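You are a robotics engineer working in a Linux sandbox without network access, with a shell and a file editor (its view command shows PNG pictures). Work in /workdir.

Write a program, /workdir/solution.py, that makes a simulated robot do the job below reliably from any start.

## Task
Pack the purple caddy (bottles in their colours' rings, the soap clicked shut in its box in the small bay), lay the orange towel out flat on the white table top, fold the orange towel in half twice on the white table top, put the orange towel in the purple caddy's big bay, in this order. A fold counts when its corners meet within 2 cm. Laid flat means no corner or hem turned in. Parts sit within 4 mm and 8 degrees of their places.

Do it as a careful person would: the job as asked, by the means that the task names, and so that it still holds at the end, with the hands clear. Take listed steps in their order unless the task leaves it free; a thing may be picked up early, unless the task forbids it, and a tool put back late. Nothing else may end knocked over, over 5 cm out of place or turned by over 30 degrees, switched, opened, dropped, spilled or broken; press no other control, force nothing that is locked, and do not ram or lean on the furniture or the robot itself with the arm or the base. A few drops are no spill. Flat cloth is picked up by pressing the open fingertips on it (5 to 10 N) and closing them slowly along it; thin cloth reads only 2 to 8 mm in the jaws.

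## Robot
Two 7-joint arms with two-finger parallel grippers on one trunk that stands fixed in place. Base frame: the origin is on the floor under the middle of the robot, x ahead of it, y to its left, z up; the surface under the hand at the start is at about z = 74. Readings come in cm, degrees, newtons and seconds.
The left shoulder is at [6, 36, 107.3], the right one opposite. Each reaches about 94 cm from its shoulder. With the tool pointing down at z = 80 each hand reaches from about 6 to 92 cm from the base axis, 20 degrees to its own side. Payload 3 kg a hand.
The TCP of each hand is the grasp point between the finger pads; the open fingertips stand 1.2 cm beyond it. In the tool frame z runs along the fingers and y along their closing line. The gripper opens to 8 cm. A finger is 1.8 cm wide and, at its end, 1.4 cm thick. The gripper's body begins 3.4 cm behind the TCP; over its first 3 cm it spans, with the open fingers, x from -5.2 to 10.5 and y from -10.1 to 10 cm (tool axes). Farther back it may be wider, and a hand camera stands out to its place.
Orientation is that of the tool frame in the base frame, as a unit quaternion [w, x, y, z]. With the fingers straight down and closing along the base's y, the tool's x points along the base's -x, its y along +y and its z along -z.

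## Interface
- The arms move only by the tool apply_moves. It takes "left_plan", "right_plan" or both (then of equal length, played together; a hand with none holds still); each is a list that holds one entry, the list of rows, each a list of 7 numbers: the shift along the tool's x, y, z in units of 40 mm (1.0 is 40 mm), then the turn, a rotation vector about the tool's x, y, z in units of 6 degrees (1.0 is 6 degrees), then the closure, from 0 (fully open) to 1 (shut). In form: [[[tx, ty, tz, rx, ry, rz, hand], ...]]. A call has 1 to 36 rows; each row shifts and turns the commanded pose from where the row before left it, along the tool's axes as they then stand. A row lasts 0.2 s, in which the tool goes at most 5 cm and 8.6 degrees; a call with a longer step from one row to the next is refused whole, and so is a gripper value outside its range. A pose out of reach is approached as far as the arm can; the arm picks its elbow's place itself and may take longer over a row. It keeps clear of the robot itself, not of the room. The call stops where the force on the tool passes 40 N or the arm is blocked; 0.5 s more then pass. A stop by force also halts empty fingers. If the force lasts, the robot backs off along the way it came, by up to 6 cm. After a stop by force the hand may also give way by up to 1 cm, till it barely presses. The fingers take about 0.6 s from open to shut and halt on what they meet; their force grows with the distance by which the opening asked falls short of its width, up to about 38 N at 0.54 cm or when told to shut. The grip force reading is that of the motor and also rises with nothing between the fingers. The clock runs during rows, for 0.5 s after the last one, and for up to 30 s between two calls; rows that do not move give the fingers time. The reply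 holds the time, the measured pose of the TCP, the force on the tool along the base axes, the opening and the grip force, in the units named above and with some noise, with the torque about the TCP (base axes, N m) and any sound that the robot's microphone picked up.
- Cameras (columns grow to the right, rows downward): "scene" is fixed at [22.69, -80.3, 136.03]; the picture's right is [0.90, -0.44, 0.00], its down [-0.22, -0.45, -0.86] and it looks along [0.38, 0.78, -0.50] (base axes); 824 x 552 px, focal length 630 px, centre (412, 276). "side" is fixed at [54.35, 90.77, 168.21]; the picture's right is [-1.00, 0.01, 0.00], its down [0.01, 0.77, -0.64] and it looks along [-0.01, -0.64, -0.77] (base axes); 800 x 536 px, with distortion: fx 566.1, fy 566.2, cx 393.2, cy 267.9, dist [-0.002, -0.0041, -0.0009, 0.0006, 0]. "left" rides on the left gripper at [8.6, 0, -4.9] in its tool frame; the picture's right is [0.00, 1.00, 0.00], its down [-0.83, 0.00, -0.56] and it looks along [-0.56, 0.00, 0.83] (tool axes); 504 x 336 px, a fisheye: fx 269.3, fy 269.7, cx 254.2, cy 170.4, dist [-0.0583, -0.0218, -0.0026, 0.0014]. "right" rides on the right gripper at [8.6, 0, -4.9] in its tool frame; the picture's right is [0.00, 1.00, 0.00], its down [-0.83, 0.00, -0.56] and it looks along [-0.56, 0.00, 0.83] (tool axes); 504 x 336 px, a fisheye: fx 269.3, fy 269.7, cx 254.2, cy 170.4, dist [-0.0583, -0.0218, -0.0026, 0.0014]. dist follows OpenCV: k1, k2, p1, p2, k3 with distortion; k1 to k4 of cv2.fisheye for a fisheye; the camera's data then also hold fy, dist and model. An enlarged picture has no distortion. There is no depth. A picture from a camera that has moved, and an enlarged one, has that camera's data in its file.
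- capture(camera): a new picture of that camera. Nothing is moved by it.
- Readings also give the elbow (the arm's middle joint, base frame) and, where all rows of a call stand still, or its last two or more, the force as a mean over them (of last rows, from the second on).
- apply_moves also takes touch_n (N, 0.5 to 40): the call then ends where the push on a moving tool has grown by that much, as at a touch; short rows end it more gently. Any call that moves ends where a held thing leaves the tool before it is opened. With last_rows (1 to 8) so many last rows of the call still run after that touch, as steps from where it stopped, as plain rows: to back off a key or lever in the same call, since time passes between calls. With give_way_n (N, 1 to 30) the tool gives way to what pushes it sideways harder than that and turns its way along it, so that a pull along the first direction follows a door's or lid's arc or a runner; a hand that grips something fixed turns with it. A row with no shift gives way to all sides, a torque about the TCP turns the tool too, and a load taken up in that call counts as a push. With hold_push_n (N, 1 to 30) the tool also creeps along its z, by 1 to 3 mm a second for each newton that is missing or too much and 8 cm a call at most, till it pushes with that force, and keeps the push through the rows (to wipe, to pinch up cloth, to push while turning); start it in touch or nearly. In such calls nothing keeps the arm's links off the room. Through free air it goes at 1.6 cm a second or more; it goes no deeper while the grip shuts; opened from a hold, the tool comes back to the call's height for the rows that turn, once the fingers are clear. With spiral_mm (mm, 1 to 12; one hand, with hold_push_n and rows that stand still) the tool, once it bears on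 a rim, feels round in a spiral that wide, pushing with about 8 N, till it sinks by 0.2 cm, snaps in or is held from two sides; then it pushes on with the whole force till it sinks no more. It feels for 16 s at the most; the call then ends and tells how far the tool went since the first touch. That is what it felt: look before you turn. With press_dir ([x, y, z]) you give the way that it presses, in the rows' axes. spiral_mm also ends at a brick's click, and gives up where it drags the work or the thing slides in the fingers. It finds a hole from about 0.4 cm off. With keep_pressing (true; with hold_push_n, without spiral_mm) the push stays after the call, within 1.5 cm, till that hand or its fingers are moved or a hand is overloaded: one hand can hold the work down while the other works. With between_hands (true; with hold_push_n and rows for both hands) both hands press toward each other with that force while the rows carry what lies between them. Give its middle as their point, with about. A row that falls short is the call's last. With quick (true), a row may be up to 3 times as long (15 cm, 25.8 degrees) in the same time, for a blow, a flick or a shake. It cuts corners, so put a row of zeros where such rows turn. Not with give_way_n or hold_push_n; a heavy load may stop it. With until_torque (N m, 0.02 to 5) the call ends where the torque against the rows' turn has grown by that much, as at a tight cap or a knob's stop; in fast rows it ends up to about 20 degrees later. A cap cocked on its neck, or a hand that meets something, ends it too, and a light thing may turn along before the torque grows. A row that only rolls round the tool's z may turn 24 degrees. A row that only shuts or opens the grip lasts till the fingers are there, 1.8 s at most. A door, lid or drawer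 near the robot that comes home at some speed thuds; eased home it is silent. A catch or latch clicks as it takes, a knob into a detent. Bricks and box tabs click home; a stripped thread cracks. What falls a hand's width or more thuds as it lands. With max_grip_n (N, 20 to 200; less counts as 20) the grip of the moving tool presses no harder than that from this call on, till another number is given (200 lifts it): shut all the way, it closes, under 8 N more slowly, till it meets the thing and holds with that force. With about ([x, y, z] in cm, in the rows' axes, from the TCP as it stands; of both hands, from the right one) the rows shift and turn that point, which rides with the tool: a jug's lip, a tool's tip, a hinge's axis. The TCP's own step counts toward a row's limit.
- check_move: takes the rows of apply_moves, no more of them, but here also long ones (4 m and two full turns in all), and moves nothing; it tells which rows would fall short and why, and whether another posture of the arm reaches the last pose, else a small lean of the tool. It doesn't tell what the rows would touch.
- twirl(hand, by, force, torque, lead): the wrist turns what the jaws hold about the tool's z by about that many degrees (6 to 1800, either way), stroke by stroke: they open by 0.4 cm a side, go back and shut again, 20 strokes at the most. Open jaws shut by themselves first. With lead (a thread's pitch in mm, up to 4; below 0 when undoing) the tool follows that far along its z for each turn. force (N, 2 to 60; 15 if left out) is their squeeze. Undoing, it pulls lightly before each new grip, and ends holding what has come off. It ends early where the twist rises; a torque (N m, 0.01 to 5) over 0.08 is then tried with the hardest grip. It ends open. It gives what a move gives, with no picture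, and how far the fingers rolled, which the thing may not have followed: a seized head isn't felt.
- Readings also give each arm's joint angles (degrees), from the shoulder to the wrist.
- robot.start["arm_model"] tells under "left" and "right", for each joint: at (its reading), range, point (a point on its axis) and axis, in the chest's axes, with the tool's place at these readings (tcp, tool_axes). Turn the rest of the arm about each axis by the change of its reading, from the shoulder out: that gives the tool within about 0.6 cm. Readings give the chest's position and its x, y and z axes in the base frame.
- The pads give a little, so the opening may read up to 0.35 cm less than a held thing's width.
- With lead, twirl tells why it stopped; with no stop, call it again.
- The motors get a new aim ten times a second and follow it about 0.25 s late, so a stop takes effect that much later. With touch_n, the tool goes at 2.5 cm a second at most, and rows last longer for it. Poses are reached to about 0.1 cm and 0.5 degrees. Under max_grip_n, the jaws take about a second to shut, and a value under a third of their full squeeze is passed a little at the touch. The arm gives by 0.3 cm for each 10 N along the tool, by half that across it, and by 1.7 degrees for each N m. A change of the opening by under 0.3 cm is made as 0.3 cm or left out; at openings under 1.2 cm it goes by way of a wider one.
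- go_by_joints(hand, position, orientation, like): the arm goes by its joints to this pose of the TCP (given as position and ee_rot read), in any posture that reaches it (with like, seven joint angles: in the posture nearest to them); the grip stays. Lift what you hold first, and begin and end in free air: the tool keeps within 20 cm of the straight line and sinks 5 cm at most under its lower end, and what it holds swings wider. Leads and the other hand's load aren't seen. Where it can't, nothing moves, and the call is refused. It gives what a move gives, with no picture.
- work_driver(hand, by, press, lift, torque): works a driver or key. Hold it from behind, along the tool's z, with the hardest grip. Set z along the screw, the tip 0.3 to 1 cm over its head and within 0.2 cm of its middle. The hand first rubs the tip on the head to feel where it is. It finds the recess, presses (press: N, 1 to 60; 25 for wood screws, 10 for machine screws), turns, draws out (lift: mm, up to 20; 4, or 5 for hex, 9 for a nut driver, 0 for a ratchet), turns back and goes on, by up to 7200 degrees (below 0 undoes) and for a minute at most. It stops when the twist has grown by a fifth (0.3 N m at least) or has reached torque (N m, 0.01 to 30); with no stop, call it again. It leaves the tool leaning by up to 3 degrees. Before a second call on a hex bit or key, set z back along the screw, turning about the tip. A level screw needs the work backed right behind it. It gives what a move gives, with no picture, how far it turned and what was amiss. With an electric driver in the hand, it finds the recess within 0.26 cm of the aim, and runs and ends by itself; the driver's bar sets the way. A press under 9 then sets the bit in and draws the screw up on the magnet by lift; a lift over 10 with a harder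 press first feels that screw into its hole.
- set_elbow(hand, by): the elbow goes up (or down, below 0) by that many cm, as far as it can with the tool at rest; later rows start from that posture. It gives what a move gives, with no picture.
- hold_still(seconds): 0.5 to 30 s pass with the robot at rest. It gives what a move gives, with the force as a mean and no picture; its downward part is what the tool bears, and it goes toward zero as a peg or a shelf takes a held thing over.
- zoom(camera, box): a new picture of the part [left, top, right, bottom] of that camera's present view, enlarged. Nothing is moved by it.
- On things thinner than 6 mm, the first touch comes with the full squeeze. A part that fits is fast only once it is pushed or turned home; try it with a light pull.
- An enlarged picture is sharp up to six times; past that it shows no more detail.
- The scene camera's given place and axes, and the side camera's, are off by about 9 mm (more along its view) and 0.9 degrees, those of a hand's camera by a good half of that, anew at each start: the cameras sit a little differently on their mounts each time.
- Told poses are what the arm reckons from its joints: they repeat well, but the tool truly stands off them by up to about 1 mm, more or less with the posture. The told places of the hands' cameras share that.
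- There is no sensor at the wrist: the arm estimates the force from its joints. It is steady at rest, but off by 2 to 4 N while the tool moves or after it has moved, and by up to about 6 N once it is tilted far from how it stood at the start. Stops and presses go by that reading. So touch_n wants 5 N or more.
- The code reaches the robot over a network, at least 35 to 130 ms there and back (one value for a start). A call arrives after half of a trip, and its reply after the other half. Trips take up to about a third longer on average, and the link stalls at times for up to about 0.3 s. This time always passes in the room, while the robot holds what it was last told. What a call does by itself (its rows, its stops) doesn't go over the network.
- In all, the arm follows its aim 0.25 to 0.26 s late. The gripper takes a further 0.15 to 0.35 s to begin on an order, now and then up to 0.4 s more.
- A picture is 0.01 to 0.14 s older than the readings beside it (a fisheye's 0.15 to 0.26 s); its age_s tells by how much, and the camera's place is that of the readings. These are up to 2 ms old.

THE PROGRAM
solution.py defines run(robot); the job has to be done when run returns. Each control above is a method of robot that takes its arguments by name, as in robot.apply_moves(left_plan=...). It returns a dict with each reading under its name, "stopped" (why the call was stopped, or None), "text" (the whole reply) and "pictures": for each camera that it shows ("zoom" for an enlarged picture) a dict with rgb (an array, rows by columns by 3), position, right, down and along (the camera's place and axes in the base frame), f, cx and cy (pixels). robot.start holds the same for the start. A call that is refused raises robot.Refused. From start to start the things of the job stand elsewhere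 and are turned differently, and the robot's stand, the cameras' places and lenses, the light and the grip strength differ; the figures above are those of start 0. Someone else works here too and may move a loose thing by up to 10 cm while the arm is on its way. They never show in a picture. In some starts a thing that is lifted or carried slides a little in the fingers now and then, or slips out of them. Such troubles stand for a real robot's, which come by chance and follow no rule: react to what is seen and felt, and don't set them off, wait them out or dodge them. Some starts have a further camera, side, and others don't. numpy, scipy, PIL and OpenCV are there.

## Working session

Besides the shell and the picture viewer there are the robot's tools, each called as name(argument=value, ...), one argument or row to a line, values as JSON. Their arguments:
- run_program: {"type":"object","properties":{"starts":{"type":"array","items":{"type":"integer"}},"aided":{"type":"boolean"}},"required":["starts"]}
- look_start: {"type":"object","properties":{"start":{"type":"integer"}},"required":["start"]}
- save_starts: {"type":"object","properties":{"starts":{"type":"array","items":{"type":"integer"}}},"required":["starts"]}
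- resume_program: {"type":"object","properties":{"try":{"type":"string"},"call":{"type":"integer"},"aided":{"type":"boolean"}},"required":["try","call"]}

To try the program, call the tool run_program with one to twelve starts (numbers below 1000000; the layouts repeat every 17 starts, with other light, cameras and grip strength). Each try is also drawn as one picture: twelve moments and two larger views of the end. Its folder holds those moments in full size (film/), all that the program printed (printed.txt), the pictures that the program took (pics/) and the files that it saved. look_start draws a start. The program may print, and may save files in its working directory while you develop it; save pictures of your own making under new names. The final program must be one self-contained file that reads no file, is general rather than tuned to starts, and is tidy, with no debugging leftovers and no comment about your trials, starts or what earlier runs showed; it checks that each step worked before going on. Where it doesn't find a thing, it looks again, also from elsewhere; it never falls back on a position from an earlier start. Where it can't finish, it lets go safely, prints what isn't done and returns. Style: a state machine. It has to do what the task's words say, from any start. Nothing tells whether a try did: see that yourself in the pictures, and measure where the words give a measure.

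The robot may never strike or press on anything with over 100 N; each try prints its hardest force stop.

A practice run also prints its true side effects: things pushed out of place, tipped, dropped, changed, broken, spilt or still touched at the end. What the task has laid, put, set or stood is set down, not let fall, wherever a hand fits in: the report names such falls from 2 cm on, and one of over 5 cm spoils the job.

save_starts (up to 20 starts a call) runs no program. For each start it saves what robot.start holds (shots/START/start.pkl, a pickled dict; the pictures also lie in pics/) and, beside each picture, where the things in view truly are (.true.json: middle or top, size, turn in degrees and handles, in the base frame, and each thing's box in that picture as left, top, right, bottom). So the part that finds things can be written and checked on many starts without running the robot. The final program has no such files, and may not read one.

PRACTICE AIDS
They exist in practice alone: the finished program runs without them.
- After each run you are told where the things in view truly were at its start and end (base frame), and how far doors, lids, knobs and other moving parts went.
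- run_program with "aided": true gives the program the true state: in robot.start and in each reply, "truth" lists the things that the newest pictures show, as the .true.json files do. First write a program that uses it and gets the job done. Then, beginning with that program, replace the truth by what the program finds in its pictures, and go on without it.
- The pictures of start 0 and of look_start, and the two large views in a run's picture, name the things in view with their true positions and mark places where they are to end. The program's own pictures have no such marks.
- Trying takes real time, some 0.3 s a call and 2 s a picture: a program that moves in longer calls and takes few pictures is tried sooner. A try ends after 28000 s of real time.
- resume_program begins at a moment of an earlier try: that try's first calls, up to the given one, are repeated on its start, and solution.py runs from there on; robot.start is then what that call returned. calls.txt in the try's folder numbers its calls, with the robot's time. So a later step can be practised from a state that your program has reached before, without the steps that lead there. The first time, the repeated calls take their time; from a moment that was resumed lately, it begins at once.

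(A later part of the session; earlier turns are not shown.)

```bash
cd /workdir; grep -rn -A8 "def raise_elbow" dev_v1 | head -20; ls runs/018_start0; for r in 013 018 019 022; do echo "=== $r"; f=$(ls runs/${r}_start0/*.py 2>/dev/null | head -1); [ -n "$f" ] && sed -n '/^def run(/,$p' $f; done; cat dev/plan.py | head -90
```

```text
calls.txt
film
film.png
pics
printed.txt
solution.py
=== 013
def run(robot):
    rig = Rig(robot); C = np.array([58., -20.])
    rig.opening = {h: 0. for h in HANDS}
    P = {'left': Pose(np.array([54.5, 40.5, 76]), -90), 'right': Pose(np.array([54., 1.5, 76]), 90, np.array([0., -12]))}
    rig.go({h: P[h].at_height(95) for h in HANDS})
    rig.raise_elbow('left'); rig.raise_elbow('right')
    rig.go({h: [P[h].at_height(85), P[h].at_height(78)] for h in HANDS})
    for h in HANDS: rig.move({h: P[h].at_height(75.4)}, 0.35, touch_n=7)
    st(rig, 'down')
    rig.move({h: rig.aim[h].raised(-0.1) for h in HANDS}); st(rig, 'press')
    rig.move({h: rig.aim[h].moved([-13, 5, 0]) for h in HANDS}, 1.0); st(rig, 'slid')
    rig.go({h: [rig.aim[h].raised(10), PARK[h] if h == 'right' else rig.aim[h].raised(20)] for h in HANDS})
    t = overview(rig, 'left', [58, 26], C)
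=== 018
def run(robot):
    rig = Rig(robot); C = np.array([58., -20.])
    cams(rig, 'side', 'scene')
    P = {'left': Pose(np.array([63.5, 45., 76]), -90), 'right': Pose(np.array([63., 5.5, 76]), 90)}
    rig.go({h: P[h].at_height(95) for h in HANDS})
    press(rig, P)
    rig.move({h: rig.aim[h].moved([7.5, 0, 0]) for h in HANDS}, 1.0); st(rig, 'slid')
    rig.go({h: rig.aim[h].raised(10) for h in HANDS})
    shot(rig, 'left', 'flat')
    T = rig.true[:, :2]
    near = {'right': T[0], 'left': T[3]}; far = {'right': T[1], 'left': T[2]}
    IN, E, W = 3.0, 2.5, 6.5
    G = {h: Pose(at(far[h] + [-E, -SIDE[h] * IN], 76), -90 * SIDE[h]) for h in HANDS}
    pinch(rig, G, W)
    shot(rig, 'left', 'pinched')
    a = {h: rig.aim[h].p for h in HANDS}
    T = rig.true[:, :2]; near = {'right': T[0], 'left': T[3]}
    b = {h: at(near[h] + [5.0, -SIDE[h] * IN], 76.8) for h in HANDS}
    def arc(h, s):
        p = a[h] + (b[h] - a[h]) * (1 - np.cos(np.pi * s)) / 2 + UP * 6. * np.sin(np.pi * s)
        return Pose(p, G[h].yaw)
    rig.go({h: [arc(h, s) for s in np.linspace(0.1, 0.5, 5)] for h in HANDS}, 2); st(rig, 'mid')
    shot(rig, 'left', 'mid'); shot(rig, 'right', 'mid')
    rig.go({h: [arc(h, s) for s in np.linspace(0.6, 1, 5)] for h in HANDS}, 2); st(rig, 'end')
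    peek(rig, 'side', rig.aim['left'].p, 14, 'end'); shot(rig, 'left')
    rig.grip({h: 2.5 for h in HANDS})
    peek(rig, 'side', rig.aim['left'].p, 14, 'open')
    rig.go({h: [rig.aim[h].moved([-3, 0, 1.]), rig.aim[h].moved([-7, 0, 3]), rig.aim[h].moved([-7, 0, 10])] for h in HANDS}, 1)
    peek(rig, 'side', b['left'], 14, 'away')
    rig.go({h: [rig.aim[h].raised(10), PARK[h] if h == 'right' else rig.aim[h].raised(10)] for h in HANDS})
    t = overview(rig, 'left', [62, 26], C)
    peek(rig, 'scene', b['right'], 14, 'away')
=== 019
def run(robot):
    rig = Rig(robot); C = np.array([58., -21.])
    cams(rig, 'side', 'scene')
    h = 'left'
    E, W = 2.5, 6.5
    G = Pose(np.array([54.5, 48.1 - E, 76]), 0)
    rig.go({h: G.at_height(95)})
    pinch(rig, {h: G}, W, z0=78.5)
    shot(rig, 'left', 'pinched'); peek(rig, 'side', G.p, 14, 'pinched')
    a = rig.aim[h].p
    T = rig.true[:, :2]
    b = np.array([54.2, (T[0, 1] + T[1, 1]) / 2 + 5.75, 77.8])
    def arc(s):
        return Pose(a + (b - a) * (1 - np.cos(np.pi * s)) / 2 + UP * 12. * np.sin(np.pi * s), 0)
    rig.go({h: [arc(s) for s in np.linspace(0.1, 0.5, 5)]}, 2); st(rig, 'mid', [h])
    shot(rig, 'left', 'mid'); peek(rig, 'side', rig.aim['left'].p - [0, 0, 5], 20, 'mid')
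    rig.go({h: [arc(s) for s in np.linspace(0.6, 1, 5)]}, 2); st(rig, 'end', [h])
    peek(rig, 'scene', rig.aim['left'].p, 16, 'end'); shot(rig, 'left')
    rig.grip({h: 3.0})
    shot(rig, 'left', 'open')
    rig.go({h: [rig.aim[h].moved([0, -3, 1.]), rig.aim[h].moved([0, -7, 3]), rig.aim[h].moved([0, -7, 10])]}, 1)
    shot(rig, 'left', 'away')
    t = overview(rig, 'left', [58, 14], C, 100)
    peek(rig, 'scene', b, 16, 'away')
=== 022
def run(robot):
    rig = Rig(robot); C = np.array([58., -21.])
    cams(rig, 'side')
    h = 'right'; rig.opening[h] = 0.
    st(rig, 'start', [h])
    rig.go({h: [Pose(np.array([C[0] + x, C[1] + y, z]), 0) for x, y, z in ((2, 3, 88), (2, 3, 85))]}, 1); shot(rig, h, '85')
    rig.go({h: [Pose(np.array([C[0] + x, C[1] + y, z]), 0) for x, y, z in ((2.5, 1.5, 83), (3.5, -1, 80.5))]}, 1); shot(rig, h, '80.5')
    rig.move({h: [Pose(np.array([C[0] + x, C[1] + y, z]), 0) for x, y, z in ((4.5, -2.5, 78),)]}, 0.4, touch_n=6); st(rig, 'down', [h])
    peek(rig, 'side', [C[0] + 2, C[1], 78], 25, 'down'); shot(rig, h)
    rig.grip({h: 8.0}, 3)
    shot(rig, h, 'open')
    rig.go({h: [rig.aim[h].moved([0, 0, 12])]}, 1)
    shot(rig, h, 'away')
    rig.go({h: Pose(at(C + [8, 0], 100), 0, np.array([-15., 0]))}); shot(rig, h)
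    peek(rig, 'side', [C[0] + 2, C[1], 78], 25, 'end')


# ---------------------------------------------------------------- planning

def lattice(*axes):
    return np.stack(np.meshgrid(*axes, indexing="ij"), axis=-1).reshape(-1, len(axes))


HAND_BODY = np.vstack([lattice([-3.4, 0.0, 3.4], np.linspace(-10.3, 10.3, 13), [-3.4]),
                       lattice(np.linspace(-5.4, 10.7, 10), [-2.0, 0.0, 2.0], [-3.4]),
                       lattice([-5.5, 0.0, 5.5], [-5.5, 0.0, 5.5], [-9.0, -15.0, -21.0, -27.0])])


def hand_points(pose, opening):
    """Points over the hand and the wrist."""
    fingers = [lattice([-0.9, 0.9], [side * (opening / 2 + y) for side in (-1, 1) for y in (0.0, thick)], [z])
               for z, thick in ((TIP, 1.4), (-1.0, 2.0), (-3.0, 3.0))]
    return np.vstack([HAND_BODY] + fingers) @ pose.R.T + pose.p


class Obstacles:
    """Upright prisms round the given clouds of points, the table under them and the room to its left."""

    def __init__(self, clouds, left_edge):
        self.extents = np.array([(cloud[:, :2] @ BEARINGS).max(axis=0) for cloud in clouds])
        self.tops = np.array([cloud[:, 2].max() for cloud in clouds])
        self.left_edge = left_edge

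    def beside(self, points):
        """How far each point is from each prism, as seen from above."""
        return ((points[:, :2] @ BEARINGS)[:, None] - self.extents).max(axis=2)

    def ground(self, points, radius):
        """The greatest height of anything within that radius of each point."""
        return np.where(self.beside(points) < radius, self.tops, TABLE_Z).max(axis=1)

    def clearance(self, points):
        gap = np.maximum(self.beside(points), points[:, 2:] - self.tops).min()
        return min(gap, points[:, 2].min() - TABLE_Z + 0.6, self.left_edge + 3.5 - points[:, 1].max())


PITCHES = (0.0, -10.0, 10.0, -20.0, 20.0, -30.0, 30.0, -40.0)
RIGHTING_PITCHES = (0.0, -20.0, 20.0, -40.0, -70.0, -80.0)
PLAY_TO_TAKE, PLAY_TO_LEAVE = 1.7, 1.1       # how much wider than a thing the jaws are opened


def grip_width(thing, pose):
    """How wide the thing is between the fingers of a hand in this pose."""
    part = thing.cap if (pose.p - thing.p) @ thing.R[:, 2] > thing.size[2] else thing.body
    return np.ptp(part[:, 1])


def holds(hand, thing, pitch):
    """The poses of the tool round the thing that have this pitch against its axis."""
    point = thing.place(UP * (thing.hold if abs(pitch) < 45.0 else 6.0))
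    for spin in np.arange(0.0, 360.0, 15.0 if thing.round else 180.0):
        R = thing.R @ turn_z(spin) @ turn([0.0, -pitch, 0.0]) @ FINGERS_DOWN
        inward = unit(R[:2, 2]) @ unit((SHOULDER[hand] - point)[:2])
        if abs(R[2, 1]) < 0.55 and R[2, 2] < (-0.1 if inward > 0.6 else -0.7):
            yield unwound(hand, Pose.of(point, R))


def best_hold(hand, thing, pitch, play, obstacles):
    """The best pose of the hand round the thing with that pitch and its score, which is below zero if there is none."""
    best = (-1.0, None)
    for pose in holds(hand, thing, pitch):
        reach = min(reach_margin(hand, pose), reach_margin(hand, pose.at_height(92.0)), 4.0)
        if reach > 0.0:
            room = min(obstacles.clearance(hand_points(pose, grip_width(thing, pose) + play)) - 0.2, 1.5)
            score = min(reach, 9.0 * room) + 0.1 * (reach + room)
            score = max(score - 0.002 * abs(wrist_roll(hand, pose)[0]) - 5.0 * abs(pose.R[2, 1]), 0.01)
            if room > 0.0 and score > best[0]:
                best = (score, pose)
    return best


@dataclass(frozen=True)
class Transfer:
    """How one hand takes a thing and sets it down as `goal`."""
    hand: str
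    take: Pose
    put: Pose
    goal: Thing
    score: float


def best_transfer(thing, goal, round_thing, round_goal, pitches=PITCHES):
    """The best way for one hand to bring the thing to its goal, or None."""
    options = []
    for hand in HANDS:
```

```bash
cd /workdir; for r in 013 018 019 022; do echo "=== $r"; cat runs/${r}_start0/printed.txt | cut -c1-260 | head -40; done; nproc; free -g
```

```text
=== 013
[  42] down 389.6 l [54.41, 40.52, 75.71] F[0.9, 1.1, 1.9] w0.0 sw6 r [54.26, 1.33, 75.78] F[-0.5, -0.1, 3.4] w0.0 sw29  stopped in row 8 (right hand): the force on the tool changed by as much as was asked; the 
[  43] press 390.4 l [54.45, 40.54, 75.66] F[-0.3, 0.5, 4.4] w0.0 sw6 r [54.27, 1.33, 75.74] F[-1.2, -1.6, 4.9] w0.0 sw29  None
[  48] slid 393.9 l [41.48, 45.52, 75.7] F[2.4, -1.5, 2.0] w0.0 sw4 r [41.25, 6.35, 75.76] F[3.1, -1.7, 3.7] w0.0 sw26  None
[  55]    true over [[38.4, 3.5, 74.3], [65.9, 2.4, 75.0], [66.8, 48.0, 74.3], [39.2, 48.4, 74.3]] open 1.0 top 75.0
[  56] area 1218.6 tips [([38.8, 47.9], 0.28), ([37.6, 5.3], 0.29), ([66.0, 47.5], 0.3), ([65.6, 3.9], 0.31)]
=== 018
[  22] press 417.5 l [63.59, 44.98, 75.67] F[-0.2, -1.8, 2.9] w0.0 J[-10, 37, 1, 118, -2, 25, -98] r [63.02, 5.52, 75.71] F[0.7, 1.6, 4.8] w0.0 J[35, 53, 2, 86, -2, 41, -53]  None
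[  26] slid 419.8 l [70.98, 44.99, 75.69] F[-0.3, 0.3, 3.2] w0.0 J[-9, 46, 2, 100, -2, 34, -96] r [70.5, 5.52, 75.69] F[-1.2, 1.0, 3.3] w0.0 J[32, 66, 2, 61, -2, 54, -57]  None
[  29]    true flat [[45.9, 2.8, 74.3], [73.4, 2.6, 75.0], [74.4, 47.8, 74.3], [46.6, 48.7, 74.3]] open 1.0 top 75.0
[  37] down 427.9 l [71.99, 44.78, 75.72] F[1.1, -1.0, 1.7] w6.53 J[-10, 47, 2, 98, -3, 35, -96] r [70.91, 5.56, 75.66] F[-0.4, 0.2, 1.9] w6.53 J[31, 67, 2, 59, -3, 54, -56]  stopped in row 7 (right hand): the force on the tool changed by as much as was asked;
[  38] sunk 428.7 l [71.99, 44.78, 75.61] F[-0.4, -1.3, 4.6] w6.55 J[-10, 47, 2, 97, -3, 36, -96] r [70.92, 5.57, 75.61] F[-0.3, 0.8, 5.5] w6.53 J[31, 67, 2, 59, -3, 54, -56]  None
[  56] pinched 438.0 l [72.03, 44.75, 75.84] F[-2.1, -1.3, 7.1] w0.75 J[-10, 47, 2, 98, -3, 35, -95] r [70.87, 5.64, 75.6] F[-0.4, 2.3, 4.9] w1.18 J[31, 67, 3, 59, -3, 54, -56]  None
[  57]    true pinched [[48.5, 2.6, 74.3], [72.8, 3.6, 74.5], [73.5, 47.1, 75.0], [49.2, 48.4, 74.3]] open 0.92 top 76.1
[  62] mid 440.6 l [63.09, 45.02, 82.32] F[1.4, -0.9, -0.1] w0.72 J[-12, 28, 3, 121, -3, 31, -96] r [62.14, 5.58, 82.02] F[-0.6, 0.8, -0.5] w1.15 J[33, 45, 4, 90, -4, 45, -51]  None
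[  63]    true mid [[48.5, 2.6, 74.3], [64.1, 3.6, 80.9], [64.5, 47.5, 81.6], [49.2, 48.4, 74.3]] open 0.6 top 82.5
[  64]    true mid [[48.5, 2.6, 74.3], [64.1, 3.6, 80.9], [64.5, 47.5, 81.6], [49.2, 48.4, 74.3]] open 0.6 top 82.5
[  69] end 443.2 l [54.23, 45.37, 77.19] F[1.3, -1.4, 0.6] w0.72 J[-14, 26, 2, 137, -4, 17, -97] r [53.52, 5.58, 76.68] F[1.3, 1.1, 1.9] w1.15 J[37, 41, 4, 107, -5, 32, -45]  None
[  70]    true end [[48.5, 2.6, 74.3], [55.2, 3.4, 75.5], [55.6, 47.8, 76.5], [49.9, 48.4, 74.3]] open 0.5 top 77.2
[  71]    true  [[48.5, 2.6, 74.3], [55.2, 3.4, 75.5], [55.6, 47.8, 76.5], [49.9, 48.4, 74.3]] open 0.5 top 77.2
[  82]    true open [[48.5, 2.6, 74.3], [55.6, 3.3, 76.2], [55.7, 47.7, 77.0], [50.0, 48.4, 74.3]] open 0.49 top 77.3
[  89]    true away [[48.5, 2.6, 74.3], [47.6, 2.9, 75.0], [48.4, 47.8, 74.5], [50.0, 48.4, 74.3]] open 0.5 top 76.2
[  94]    true over [[48.5, 2.6, 74.3], [47.6, 2.9, 75.0], [48.4, 47.8, 74.5], [50.0, 48.4, 74.3]] open 0.5 top 76.2
[  95] area 616.48 tips [([60.8, 3.1], 0.27), ([47.0, 3.7], 0.28), ([61.0, 48.1], 0.29), ([47.6, 47.3], 0.29)]
[  96]    true away [[48.5, 2.6, 74.3], [47.6, 2.9, 75.0], [48.4, 47.8, 74.5], [50.0, 48.4, 74.3]] open 0.5 top 76.2
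=== 019
[  92] down 469.1 l [54.65, 45.52, 75.91] F[0.5, -0.1, 2.8] w6.45 J[-16, 28, 4, 136, -5, 16, -8]  stopped in row 10 (left hand): the force on the tool changed by as much as was asked; the 
[  93] sunk 469.9 l [54.63, 45.53, 75.79] F[0.0, -1.0, 6.0] w6.47 J[-16, 29, 4, 136, -5, 16, -8]  None
[ 119] pinched 479.6 l [54.65, 45.43, 75.84] F[0.1, -1.9, 6.4] w0.9 J[-16, 28, 4, 136, -6, 16, -8]  None
[ 120]    true pinched [[48.2, 5.4, 74.3], [47.4, 5.7, 75.0], [50.2, 49.2, 75.1], [50.9, 48.5, 74.3]] open 0.49 top 77.1
[ 121]    true pinched [[48.2, 5.4, 74.3], [47.4, 5.7, 75.0], [50.2, 49.2, 75.1], [50.9, 48.5, 74.3]] open 0.49 top 77.1
[ 132] mid 483.3 l [54.18, 28.33, 88.46] F[1.6, 0.5, -0.9] w0.88 J[-3, 8, 12, 140, -4, 32, 12]  None
[ 134]    true mid [[48.2, 5.4, 74.3], [47.4, 5.7, 75.0], [49.4, 31.8, 88.2], [50.3, 30.0, 84.6]] open 0.31 top 89.7
[ 135]    true mid [[48.2, 5.4, 74.3], [47.4, 5.7, 75.0], [49.5, 31.9, 88.2], [50.3, 30.1, 84.5]] open 0.31 top 89.7
[ 146] end 487.0 l [54.0, 11.22, 77.57] F[0.0, -0.9, 3.4] w0.88 J[15, 30, 11, 127, -14, 23, 37]  None
[ 147]    true end [[48.2, 5.4, 74.3], [47.4, 5.7, 74.9], [48.4, 13.6, 77.5], [50.2, 14.3, 76.6]] open 0.26 top 79.3
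[ 148]    true  [[48.2, 5.4, 74.3], [47.4, 5.7, 74.9], [48.4, 13.6, 77.5], [50.2, 14.3, 76.6]] open 0.26 top 79.3
[ 156]    true open [[48.3, 5.5, 74.3], [47.4, 5.7, 74.8], [48.3, 13.5, 78.4], [50.1, 14.8, 76.7]] open 0.26 top 79.6
[ 165]    true away [[48.3, 5.4, 74.3], [47.4, 5.6, 74.9], [47.8, 4.0, 75.5], [49.2, 5.4, 76.1]] open 0.27 top 78.8
[ 168]    true over [[48.3, 5.4, 74.3], [47.4, 5.6, 74.9], [47.8, 4.0, 75.5], [49.2, 5.4, 76.1]] open 0.27 top 78.8
[ 168] area 331.92 tips [([47.6, 26.3], 0.28), ([47.4, 2.9], 0.29), ([62.0, 4.1], 0.29), ([61.6, 25.1], 0.3)]
[ 169]    true away [[48.3, 5.4, 74.3], [47.4, 5.6, 74.9], [47.8, 4.0, 75.5], [49.2, 5.4, 76.1]] open 0.27 top 78.8
=== 022
[  79] start 528.6 r [59.94, -21.08, 93.62] F[1.2, 3.9, -0.6] w1.6 J[23, 12, -8, 124, 3, 44, 13]  None
[  91]    true 85 [[51.3, -16.0, 75.6], [51.5, -15.2, 77.5], [50.3, -15.4, 78.4], [51.4, -14.0, 80.8]] open 0.16 top 87.0
[ 100]    true 80.5 [[51.4, -17.3, 74.8], [51.4, -17.8, 75.4], [50.5, -18.5, 75.7], [52.4, -18.0, 76.8]] open 0.18 top 82.6
[ 110] down 535.9 r [62.54, -23.46, 78.41] F[-1.0, 2.6, 8.1] w1.6 J[20, 33, -7, 120, 8, 28, 7]  None
[ 112]    true down [[51.8, -18.7, 74.8], [51.7, -19.1, 75.3], [50.7, -19.8, 76.1], [52.6, -19.3, 76.7]] open 0.19 top 80.6
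[ 114]    true  [[51.9, -18.7, 74.8], [51.7, -19.1, 75.3], [50.7, -19.8, 76.1], [52.6, -19.3, 76.7]] open 0.19 top 80.6
[ 141]    true open [[50.9, -18.8, 74.8], [50.7, -19.3, 75.3], [49.8, -20.2, 75.7], [51.5, -19.4, 76.6]] open 0.23 top 79.6
[ 146]    true away [[50.9, -18.8, 74.8], [50.7, -19.3, 75.3], [49.8, -20.2, 75.7], [51.5, -19.4, 76.6]] open 0.23 top 79.6
[ 148]    true  [[50.9, -18.8, 74.8], [50.7, -19.3, 75.3], [49.8, -20.2, 75.7], [51.5, -19.4, 76.6]] open 0.23 top 79.6
[ 149]    true end [[50.9, -18.8, 74.8], [50.7, -19.3, 75.3], [49.8, -20.2, 75.7], [51.5, -19.4, 76.6]] open 0.23 top 79.6
2
               total        used        free      shared  buff/cache   available
Mem:               3           0           3           0           0           3
Swap:              0           0           0
```

```bash
cd /workdir; cat dev/survey.py dev/packing.py; sed -n '/^SMALL_BAY/,/^def /p;/^BIG_BAY/,+3p' dev/things.py | head -40; grep -n "CADDY\|BAY" dev/things.py
```

```text
# ------------------------------------------------------------- looking round

class Survey:
    """Finds the table and what is on it with the cameras on the hands."""

    def __init__(self, rig, world, hands):
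        self.rig, self.world, self.hands = rig, world, hands

    def overview(self, hand, x, y):
        self.hands.travel(hand, Pose(np.array([x, y, 112.0]), 0.0, np.array([-12.0, 0.0])))
        return self.rig.look(hand)

    def sweep(self, hand, y):
        return [self.overview(hand, x, y) for x in (43.0, 63.0)]

    def find_caddy(self, views):
        """Notes the caddy, the way round that it stands and which ring is where."""
        world, best = self.world, 0.3
        for caddy, _ in candidates(views, [CADDY], world.low, world.high)[:2]:
            for flip in (0.0, 180.0):
                caddy = caddy.nudged(np.r_[np.zeros(5), flip])
                for places in (RING_PLACES, RING_PLACES[::-1]):
                    rings = {bottle.colour: place for bottle, place in zip(BOTTLES, places)}
                    shown = np.mean([max(ring_at(view, colour, caddy.place(place + UP * RING_HEIGHT), 2.0)[1]
                                         for view in views) for colour, place in rings.items()])
                    log('  caddy', caddy.p, caddy.yaw, 'rings', shown)  # DBG
                    if shown > best:
                        best, world.caddy, world.rings = shown, caddy, rings
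        return world.caddy is not None

    def find_loose(self, views, makes):
        """Notes where these things stand; returns those that the views do not show."""
        world = self.world
        for make in makes:
            world.loose.pop(make.name, None)
        for colour in {make.colour for make in makes}:
            wanted = [make for make in makes if make.colour == colour]
            found = candidates(views, wanted, world.low, world.high, world.lookalikes(wanted[0]))[:len(wanted)]
            if len(found) == len(wanted):
                found.sort(key=lambda entry: -unevenness(entry[1], entry[0]))
                log('  found', colour, [(thing.p, thing.yaw, unevenness(view, thing)) for thing, view in found])  # DBG
                for make, (thing, _) in zip(wanted, found):
                    world.loose[make.name] = make.standing(thing.p, thing.yaw)
        return [make for make in makes if make.name not in world.loose]

    def find_towel(self, views):
        """Notes the room that the towel takes up."""
        charts = [Chart(view, self.world.low, self.world.high, 0.4, UP * (TABLE_Z + 1.5)) for view in views]
        patches = [(chart, part) for chart in charts for part in chart.parts(chart.mask("orange"), 5.0, 60.0)[:1]]
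        whole = [(chart, part) for chart, part in patches if not (chart.grown(part, 1.0) & ~chart.seen).any()]
        if patches:
            border = np.vstack([chart.border(part) for chart, part in (whole[:1] or patches)])
            core = (border + border.mean(axis=0)) / 2
            self.world.towel = [np.array([at(xy, TABLE_Z + z) for xy in ring]) for ring, z in ((border, 4.5), (core, 9.5))]

    def circle(self, hand, middle):
        """Views of a place from three sides."""
        self.hands.take_turn(hand)
        spoke, views = middle[:2] - SHOULDER[hand][:2], []
        middle = SHOULDER[hand][:2] + unit(spoke) * np.clip(norm(spoke), 42.0, 66.0)
        for yaw, shift, z in ((75.0, -7.0, 96.0), (-85.0, 2.0, 102.0), (-170.0, -3.0, 95.0)):
            xy = np.minimum(middle + [0.0, shift], [np.inf, self.world.high[1] - 12.0])
            self.hands.travel(hand, Pose(at(xy, z), heading(spoke) + SIDE[hand] * yaw))
            views.append(self.rig.look(hand))
        return views

    def calibrate(self, hand, views, middle):
        """Views the place from several sides to learn how the camera sits on the hand; returns the things refitted."""
        world = self.world
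        views += self.circle(hand, middle)
        things = [world.caddy] + list(world.loose.values())
        sightings = {thing: [outline for view in views for outline in outlines(view, thing, 3.0, world.lookalikes(thing))[:1]]
                     for thing in things}
        self.rig.mounts[hand], things, misfit = calibrated({thing: seen for thing, seen in sightings.items() if seen})
        for view in views:
            view.remount(self.rig.mounts[hand])
        log('mount', hand, self.rig.mounts[hand], 'misfit', misfit, [len(s) for s in sightings.values()])  # DBG
        if misfit > 0.08:
            raise Setback(f"the views of the {hand} camera do not agree")
        return {thing.name: thing for thing in things}

    def first_look(self):
        rig, world = self.rig, self.world
        lanes = {"left": rig.aim["left"].p[1] - 8.0, "right": rig.aim["right"].p[1] - 15.0}
        views = {hand: self.sweep(hand, lanes[hand]) for hand in HANDS}
        for shift in (-20.0, -40.0, None):
            if self.find_caddy(views["right"] + views["left"]):
                break
            if shift is None:
                raise Setback("the caddy is not to be seen")
            views["right"] += self.sweep("right", max(lanes["right"] + shift, -65.0))
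        world.low, world.high = table_round(views["left"] + views["right"], world.caddy)
        makes = BOTTLES + [SOAP, BOX, LID]
        if self.find_loose(views["left"] + views["right"], makes):
            self.search(makes)
        self.find_towel(views["right"] + views["left"])
        world.caddy = self.calibrate("right", views["right"], world.caddy.place([-10.0, 0.0, 0.0]))[CADDY.name]
        middle = np.mean([thing.p for thing in world.loose.values()], axis=0)
        found = self.calibrate("left", views["left"], middle)
        world.loose.update({name: thing for name, thing in found.items() if name in world.loose})
        world.low, world.high = table_round(views["left"] + views["right"], world.caddy)
        log('table', world.low - world.caddy.p[:2], world.high - world.caddy.p[:2], world.rings)  # DBG

    def search(self, makes):
        """Looks over the table, lane by lane, till all these things are found."""
        world, views = self.world, []
        for hand, y in (("left", world.high[1] - 20.0), ("right", world.caddy.p[1] + 22.0),
                        ("left", world.high[1] - 32.0), ("right", world.caddy.p[1])):
            self.hands.take_turn(hand)
            views += self.sweep(hand, y)
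            missing = self.find_loose(views, makes)
            if not missing:
                return
        raise Setback("not to be seen: " + ", ".join(make.name for make in missing))

    def both_lanes(self):
        """Views of the whole table."""
        views = []
        lanes = {"left": self.world.high[1] - 22.0, "right": self.world.caddy.p[1] + 14.0}
        for hand in sorted(HANDS, key=self.hands.parked):
            self.hands.take_turn(hand)
            views += self.sweep(hand, lanes[hand])
        return views

    def refit(self, thing, views, reach, hiders=()):
        """The thing where these views agree that it stands, within reach of its last place; None if they don't."""
        hiders = self.world.lookalikes(thing) + list(hiders)
        seen = [outline for view in views for outline in outlines(view, thing, reach, hiders)[:1]]
        found, misfit = fitted(thing, seen) if len(seen) > 1 else (None, np.inf)
        log('   refit', thing.name, len(seen), misfit, found and found.p - thing.p)  # DBG
        return found if misfit < 0.1 + norm(thing.size) / 600.0 else None

    def stray(self, thing, views):
        """Looks for a thing that has left its place and may have fallen over."""
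        world, hiders = self.world, self.world.lookalikes(thing)
        patches = []
        for view in views:
            chart = Chart(view, world.low, world.high, 0.3, UP * (TABLE_Z + 2.0))
            for other in hiders:
                chart.seen &= ~chart.inside(chart.cast(other.hull))
            patches += [(part.sum(), chart.xy[part].mean(axis=0)) for part in chart.parts(chart.mask(thing.colour), 3.0, 6.0)[:3]]
        tried = []
        for _, centre in sorted(patches, key=lambda patch: -patch[0]):
            if len(tried) < 3 and all(norm(centre - other) > 6.0 for other in tried):
                tried.append(centre)
                hand = min(HANDS, key=lambda h: abs(norm(centre - SHOULDER[h][:2]) - 45.0))
                found = fitted_however_it_lies(thing, centre, self.circle(hand, centre), hiders)
                if found is not None:
                    return found
        raise Setback(f"the {thing.name} is not to be seen on the table")

    def inspect_caddy(self):
        """Views of the caddy's small bays."""
        return self.circle("right", self.world.caddy.place([-12.0, 0.0, 0.0]))

    def review(self):
        """Looks the table over again and notes where everything has come to lie."""
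        world, views = self.world, self.both_lanes()
        caddy = self.refit(world.caddy, views, 12.0)
        if caddy is None and self.find_caddy(views):
            caddy = self.refit(world.caddy, views, 3.0)
        if caddy is not None and norm(caddy.p - world.caddy.p) + abs(wrap(caddy.yaw - world.caddy.yaw)) / 3.0 > 0.6:
            world.caddy = caddy
        self.find_towel(views)
        strays = []
        for name in sorted(world.loose, key=lambda name: name != BOX.name):
            thing = world.loose[name]
            in_place = name != LID.name and world.off_place(thing, views) < 1.0
            found = world.goal(thing) if in_place else self.refit(thing.on_table(), views, 6.0)
            world.loose[name] = found or thing
            strays += [thing] * (found is None)
        for thing in strays:
            world.loose[thing.name] = self.stray(thing, views)


# ------------------------------------------------------------------ packing

# The lid fits too closely to be set straight down. It goes on corner first and draws the box into line as it levels.
# Each stage: where that corner is, along, across and above its seat, and how much higher the next corners are.
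LID_CORNER = np.array([4.1, 2.5, 0.0])
LID_STAGES = ((0.3, 0.3, 1.3, 1.0), (0.3, 0.3, 0.0, 1.0), (0.3, 0.3, 0.0, 1.0), (0.05, 0.05, 0.0, 0.95), (0.0, 0.0, 0.05, 0.6),
              (-0.4, 0.0, 0.05, 0.55), (-0.4, -0.4, 0.05, 0.55), (-0.6, -0.4, 0.05, 0.45), (-0.6, -0.7, 0.05, 0.4),
              (-0.8, -0.7, 0.05, 0.3), (-0.8, -0.95, 0.05, 0.2), (-0.9, -1.05, 0.1, 0.0))


class Packing:
    """The steps that fill the caddy."""

    def __init__(self, rig, world, hands):
        self.rig, self.world, self.hands = rig, world, hands
        self.lid_turn = 0.0           # which corner of the lid goes first

    def plan_for(self, thing):
        world = self.world
        plan = world.transfer(thing, world.goal(thing))
        if plan is None:
            box_blocked = thing.name in (SOAP.name, LID.name) and world.can_take(thing)
            self.hands.drag(world.loose[BOX.name] if box_blocked else thing)
            raise Setback(f"there was no room to move the {thing.name}")
        return plan

    def fetch(self, name):
        """Gets a loose thing into a hand that can put it in its place, by way of stops on the table where needed.
        Returns that hand and its pose at the place."""
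        world, hands = self.world, self.hands
        for _ in range(5):
            plan = hands.take(name, self.plan_for)
            if norm(plan.goal.p - world.goal(plan.goal).p) < 0.1:
                return plan.hand, plan.put
            hands.lower(plan.hand, plan.put, 6.0)
            world.loose[name] = hands.release(plan.hand)
        raise Setback(f"the {name} does not get nearer to its place")

    def lookouts(self, hand, pose, lead):
        """Poses beside this one from which the load's place shows; first those within reach, over the table and over low ground."""
        world, load = self.world, self.hands.loads[hand]
        ahead, aside = (at(unit(pose.R[:2, k]), 0.0) for k in (0, 1))
        shifts = [-lead * ahead] + [side * (load.thing.size[1] + 2.0) * aside - 0.5 * lead * ahead for side in (-1, 1)]
        obstacles = world.obstacles()

        def drawbacks(hover):
            inside = min((hover.p[:2] - world.low).min(), (world.high - hover.p[:2]).min())
            return (reach_margin(hand, hover.raised(5.0)) < 0.5, inside < 4.5,
                    max(obstacles.ground(load.at(hover).hull, 1.5).max(), TABLE_Z + 5.0))
        return sorted((pose.moved(shift) for shift in shifts), key=drawbacks)

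    def sight_place(self, hand, pose, lead, find):
        """Hovers beside the load's place and has `find` note where that is now; returns the pose there."""
        hands, load = self.hands, self.hands.loads[hand]
        for choice, margin in ((0, 1.8), (1, 1.8), (0, 6.0)):
            hands.carry(hand, self.lookouts(hand, pose, lead)[choice], margin)
            before = self.world.goal(load.thing)
            if find(self.rig.look(hand), load.at(self.rig.pose(hand))):
                goal = self.world.goal(load.thing)
                pose = load.pose_for(goal, pose)
                if norm(goal.p - before.p) < 1.0:
                    return pose
        raise Setback(f"the place for the {load.thing.name} is not where it was")

    def find_ring(self, view, bottle):
        world = self.world
        top = world.goal(bottle).p + UP * RING_HEIGHT
        found, shown = ring_at(view, bottle.colour, top, 1.0)
        log('   ring', found - top, shown)  # DBG
        if shown > 0.4:
            world.caddy = world.caddy.nudged(np.r_[found - top, np.zeros(3)])
            report(self.rig, world.caddy, 'by ring')  # DBG
        return shown > 0.4

    def find_box(self, view, load=None):
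        found = self.world.follow(view, BOX.name, 12.0, load)
        report(self.rig, found, 'as target')  # DBG
        return found is not None

    def insert(self, hand, pose, lift=0.0):
        """Lowers the load into its place and lets go of it there."""
        name = self.hands.loads[hand].thing.name
        high = self.hands.lower(hand, pose)
        log('   stays high by', high)  # DBG
        if high > 1.4:
            raise Setback(f"the {name} does not go into its place")
        self.rig.go({hand: self.rig.aim[hand].raised(lift)})
        self.world.loose[name] = self.hands.release(hand)

    def confirm(self, thing, view, tolerance):
        if self.world.off_place(thing, [view]) > tolerance:
            raise Setback(f"the {thing.name} is not in its place")

    def arrived(self, name):
        thing = self.world.loose[name]
        return thing.R[2, 2] > 0.99 and norm(thing.p - self.world.goal(thing).p) < 0.7

    def bottle(self, bottle):
        world = self.world
        if not self.arrived(bottle.name):
            hand, pose = self.fetch(bottle.name)
            self.insert(hand, self.sight_place(hand, pose, 4.8, self.find_ring))
            self.confirm(bottle, self.rig.look(hand), 1.3)
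        del world.loose[bottle.name]
        world.packed[bottle.name] = bottle

    def soap(self):
        world = self.world
        if not self.arrived(SOAP.name):
            hand, pose = self.fetch(SOAP.name)
            self.insert(hand, self.sight_place(hand, pose, 3.0, self.find_box), 0.15)
            view = self.rig.look(hand)
            self.find_box(view)
            self.confirm(SOAP, view, 0.8)
        del world.loose[SOAP.name]
        world.loose[BOX.name] = replace(world.loose[BOX.name], cap=FILLED_BOX.cap)

    def lid(self):
        rig, world, hands = self.rig, self.world, self.hands
        hand, pose = self.fetch(LID.name)
        pose = self.sight_place(hand, pose, 3.0, self.find_box)
        hands.carry(hand, pose)
        self.lid_turn += 180.0
        seat, load = world.goal(LID).nudged(np.r_[np.zeros(5), self.lid_turn]), hands.loads[hand]
        path = []
        for *shift, rise in LID_STAGES:
            R = seat.R @ turn(np.degrees([-rise / 2 / LID_CORNER[1], rise / 2 / LID_CORNER[0], 0.0]))
            path.append(load.pose_for(replace(seat, p=seat.place(LID_CORNER + shift) - R @ LID_CORNER, R=R), pose))
        rig.go({hand: path[0]})
        rig.settle(hand, path[0])
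        rig.sounds = ""
        stopped = rig.move({hand: path[1:]}, 0.17, touch_n=16.0) or not rig.move({hand: rig.aim[hand].raised(-0.9)}, 0.2, touch_n=6.0)
        high = rig.pose(hand).p[2] - pose.p[2]
        st(rig, f'hooked, high {high:.2f}', [hand])  # DBG
        hands.check_grip(hand, LID.size[1], LID.name)
        if stopped or abs(high) > 0.22:
            raise Setback("the lid does not go down on the box")
        lid = hands.release(hand)
        world.loose[BOX.name] = SHUT_BOX.standing(at(lid.p, TABLE_Z), lid.yaw)

    def click(self):
        """Presses on the lid till it is heard to snap."""
        rig, world, hands = self.rig, self.world, self.hands
        for force in (26.0, 35.0):
            box = world.loose[BOX.name]
            hand, top = hands.poke(box)
            if world.follow(rig.look(hand), BOX.name, 12.0) is None or norm(world.loose[BOX.name].p - box.p) > 1.0:
                raise Setback("the soap box is not where it was")
            rig.opening[hand] = 1.0
            rig.go({hand: [top.raised(4.0), top.raised(1.2)]}, 2.0)
            rig.move({hand: top.raised(-1.9)}, 0.2, touch_n=force)
            st(rig, 'pressed', [hand])  # DBG
            rig.go({hand: top.raised(6.0)})
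            rig.opening[hand] = FULL_OPENING
            if "snap" in rig.sounds or "click" in rig.sounds:
                return
        raise Setback("the lid was not heard to click")

    def box(self):
        self.insert(*self.fetch(BOX.name))
        box = self.world.loose[BOX.name]
        self.world.loose[BOX.name] = replace(BOX_IN_BAY, p=box.p, R=box.R)

    def check(self, views, tolerance):
        """Tells whether the soap box sits in its bay, and notes as loose a bottle that is not in its ring."""
        world = self.world
        for bottle in BOTTLES:
            if world.off_place(bottle, views, 2) > 0.0:
                world.loose[bottle.name] = world.goal(world.packed.pop(bottle.name))
                raise Setback(f"the {bottle.name} is not in its ring")
        off = world.off_place(BOX_IN_BAY, views)
        log('   true box', true_of(self.rig, BOX.name) and true_of(self.rig, BOX.name)['centre'], 'goal', world.goal(BOX).p)  # DBG
        if off > 1.5:
            raise Setback("the soap box is not in its bay")
        if off < tolerance:
            del world.loose[BOX.name]
            world.packed[BOX.name] = BOX_IN_BAY
        return off < tolerance
SMALL_BAY, BIG_BAY = np.array([-16.4, 6.25, 0.5]), np.array([3.4, 0.0, 0.5])

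ANY_WAY = np.diag([1.0, 1.0, 1.0, 10.0, 10.0, 10.0])
ON_TABLE = ANY_WAY[:, [0, 1, 5]]         # the ways that a standing thing moves


def outlines(view, thing, reach, hiders=()):
94:BOX_IN_BAY = replace(SHUT_BOX, body=LID.body + UP * LID_SEAT, cap=BOX.body)       # only its lid shows whole
95:CADDY = Thing("caddy", "purple", solid((0.0, -19.6, 19.7, 11.14, 0.72), (3.04, -19.88, 19.99, 11.43, 1.2),
97:CADDY_PARTS = [solid((3.14, -20.0, -12.75, 11.5, 1.0)), solid((0.5, -12.75, 20.0, 11.5, 1.0)),
103:SMALL_BAY, BIG_BAY = np.array([-16.4, 6.25, 0.5]), np.array([3.4, 0.0, 0.5])
```

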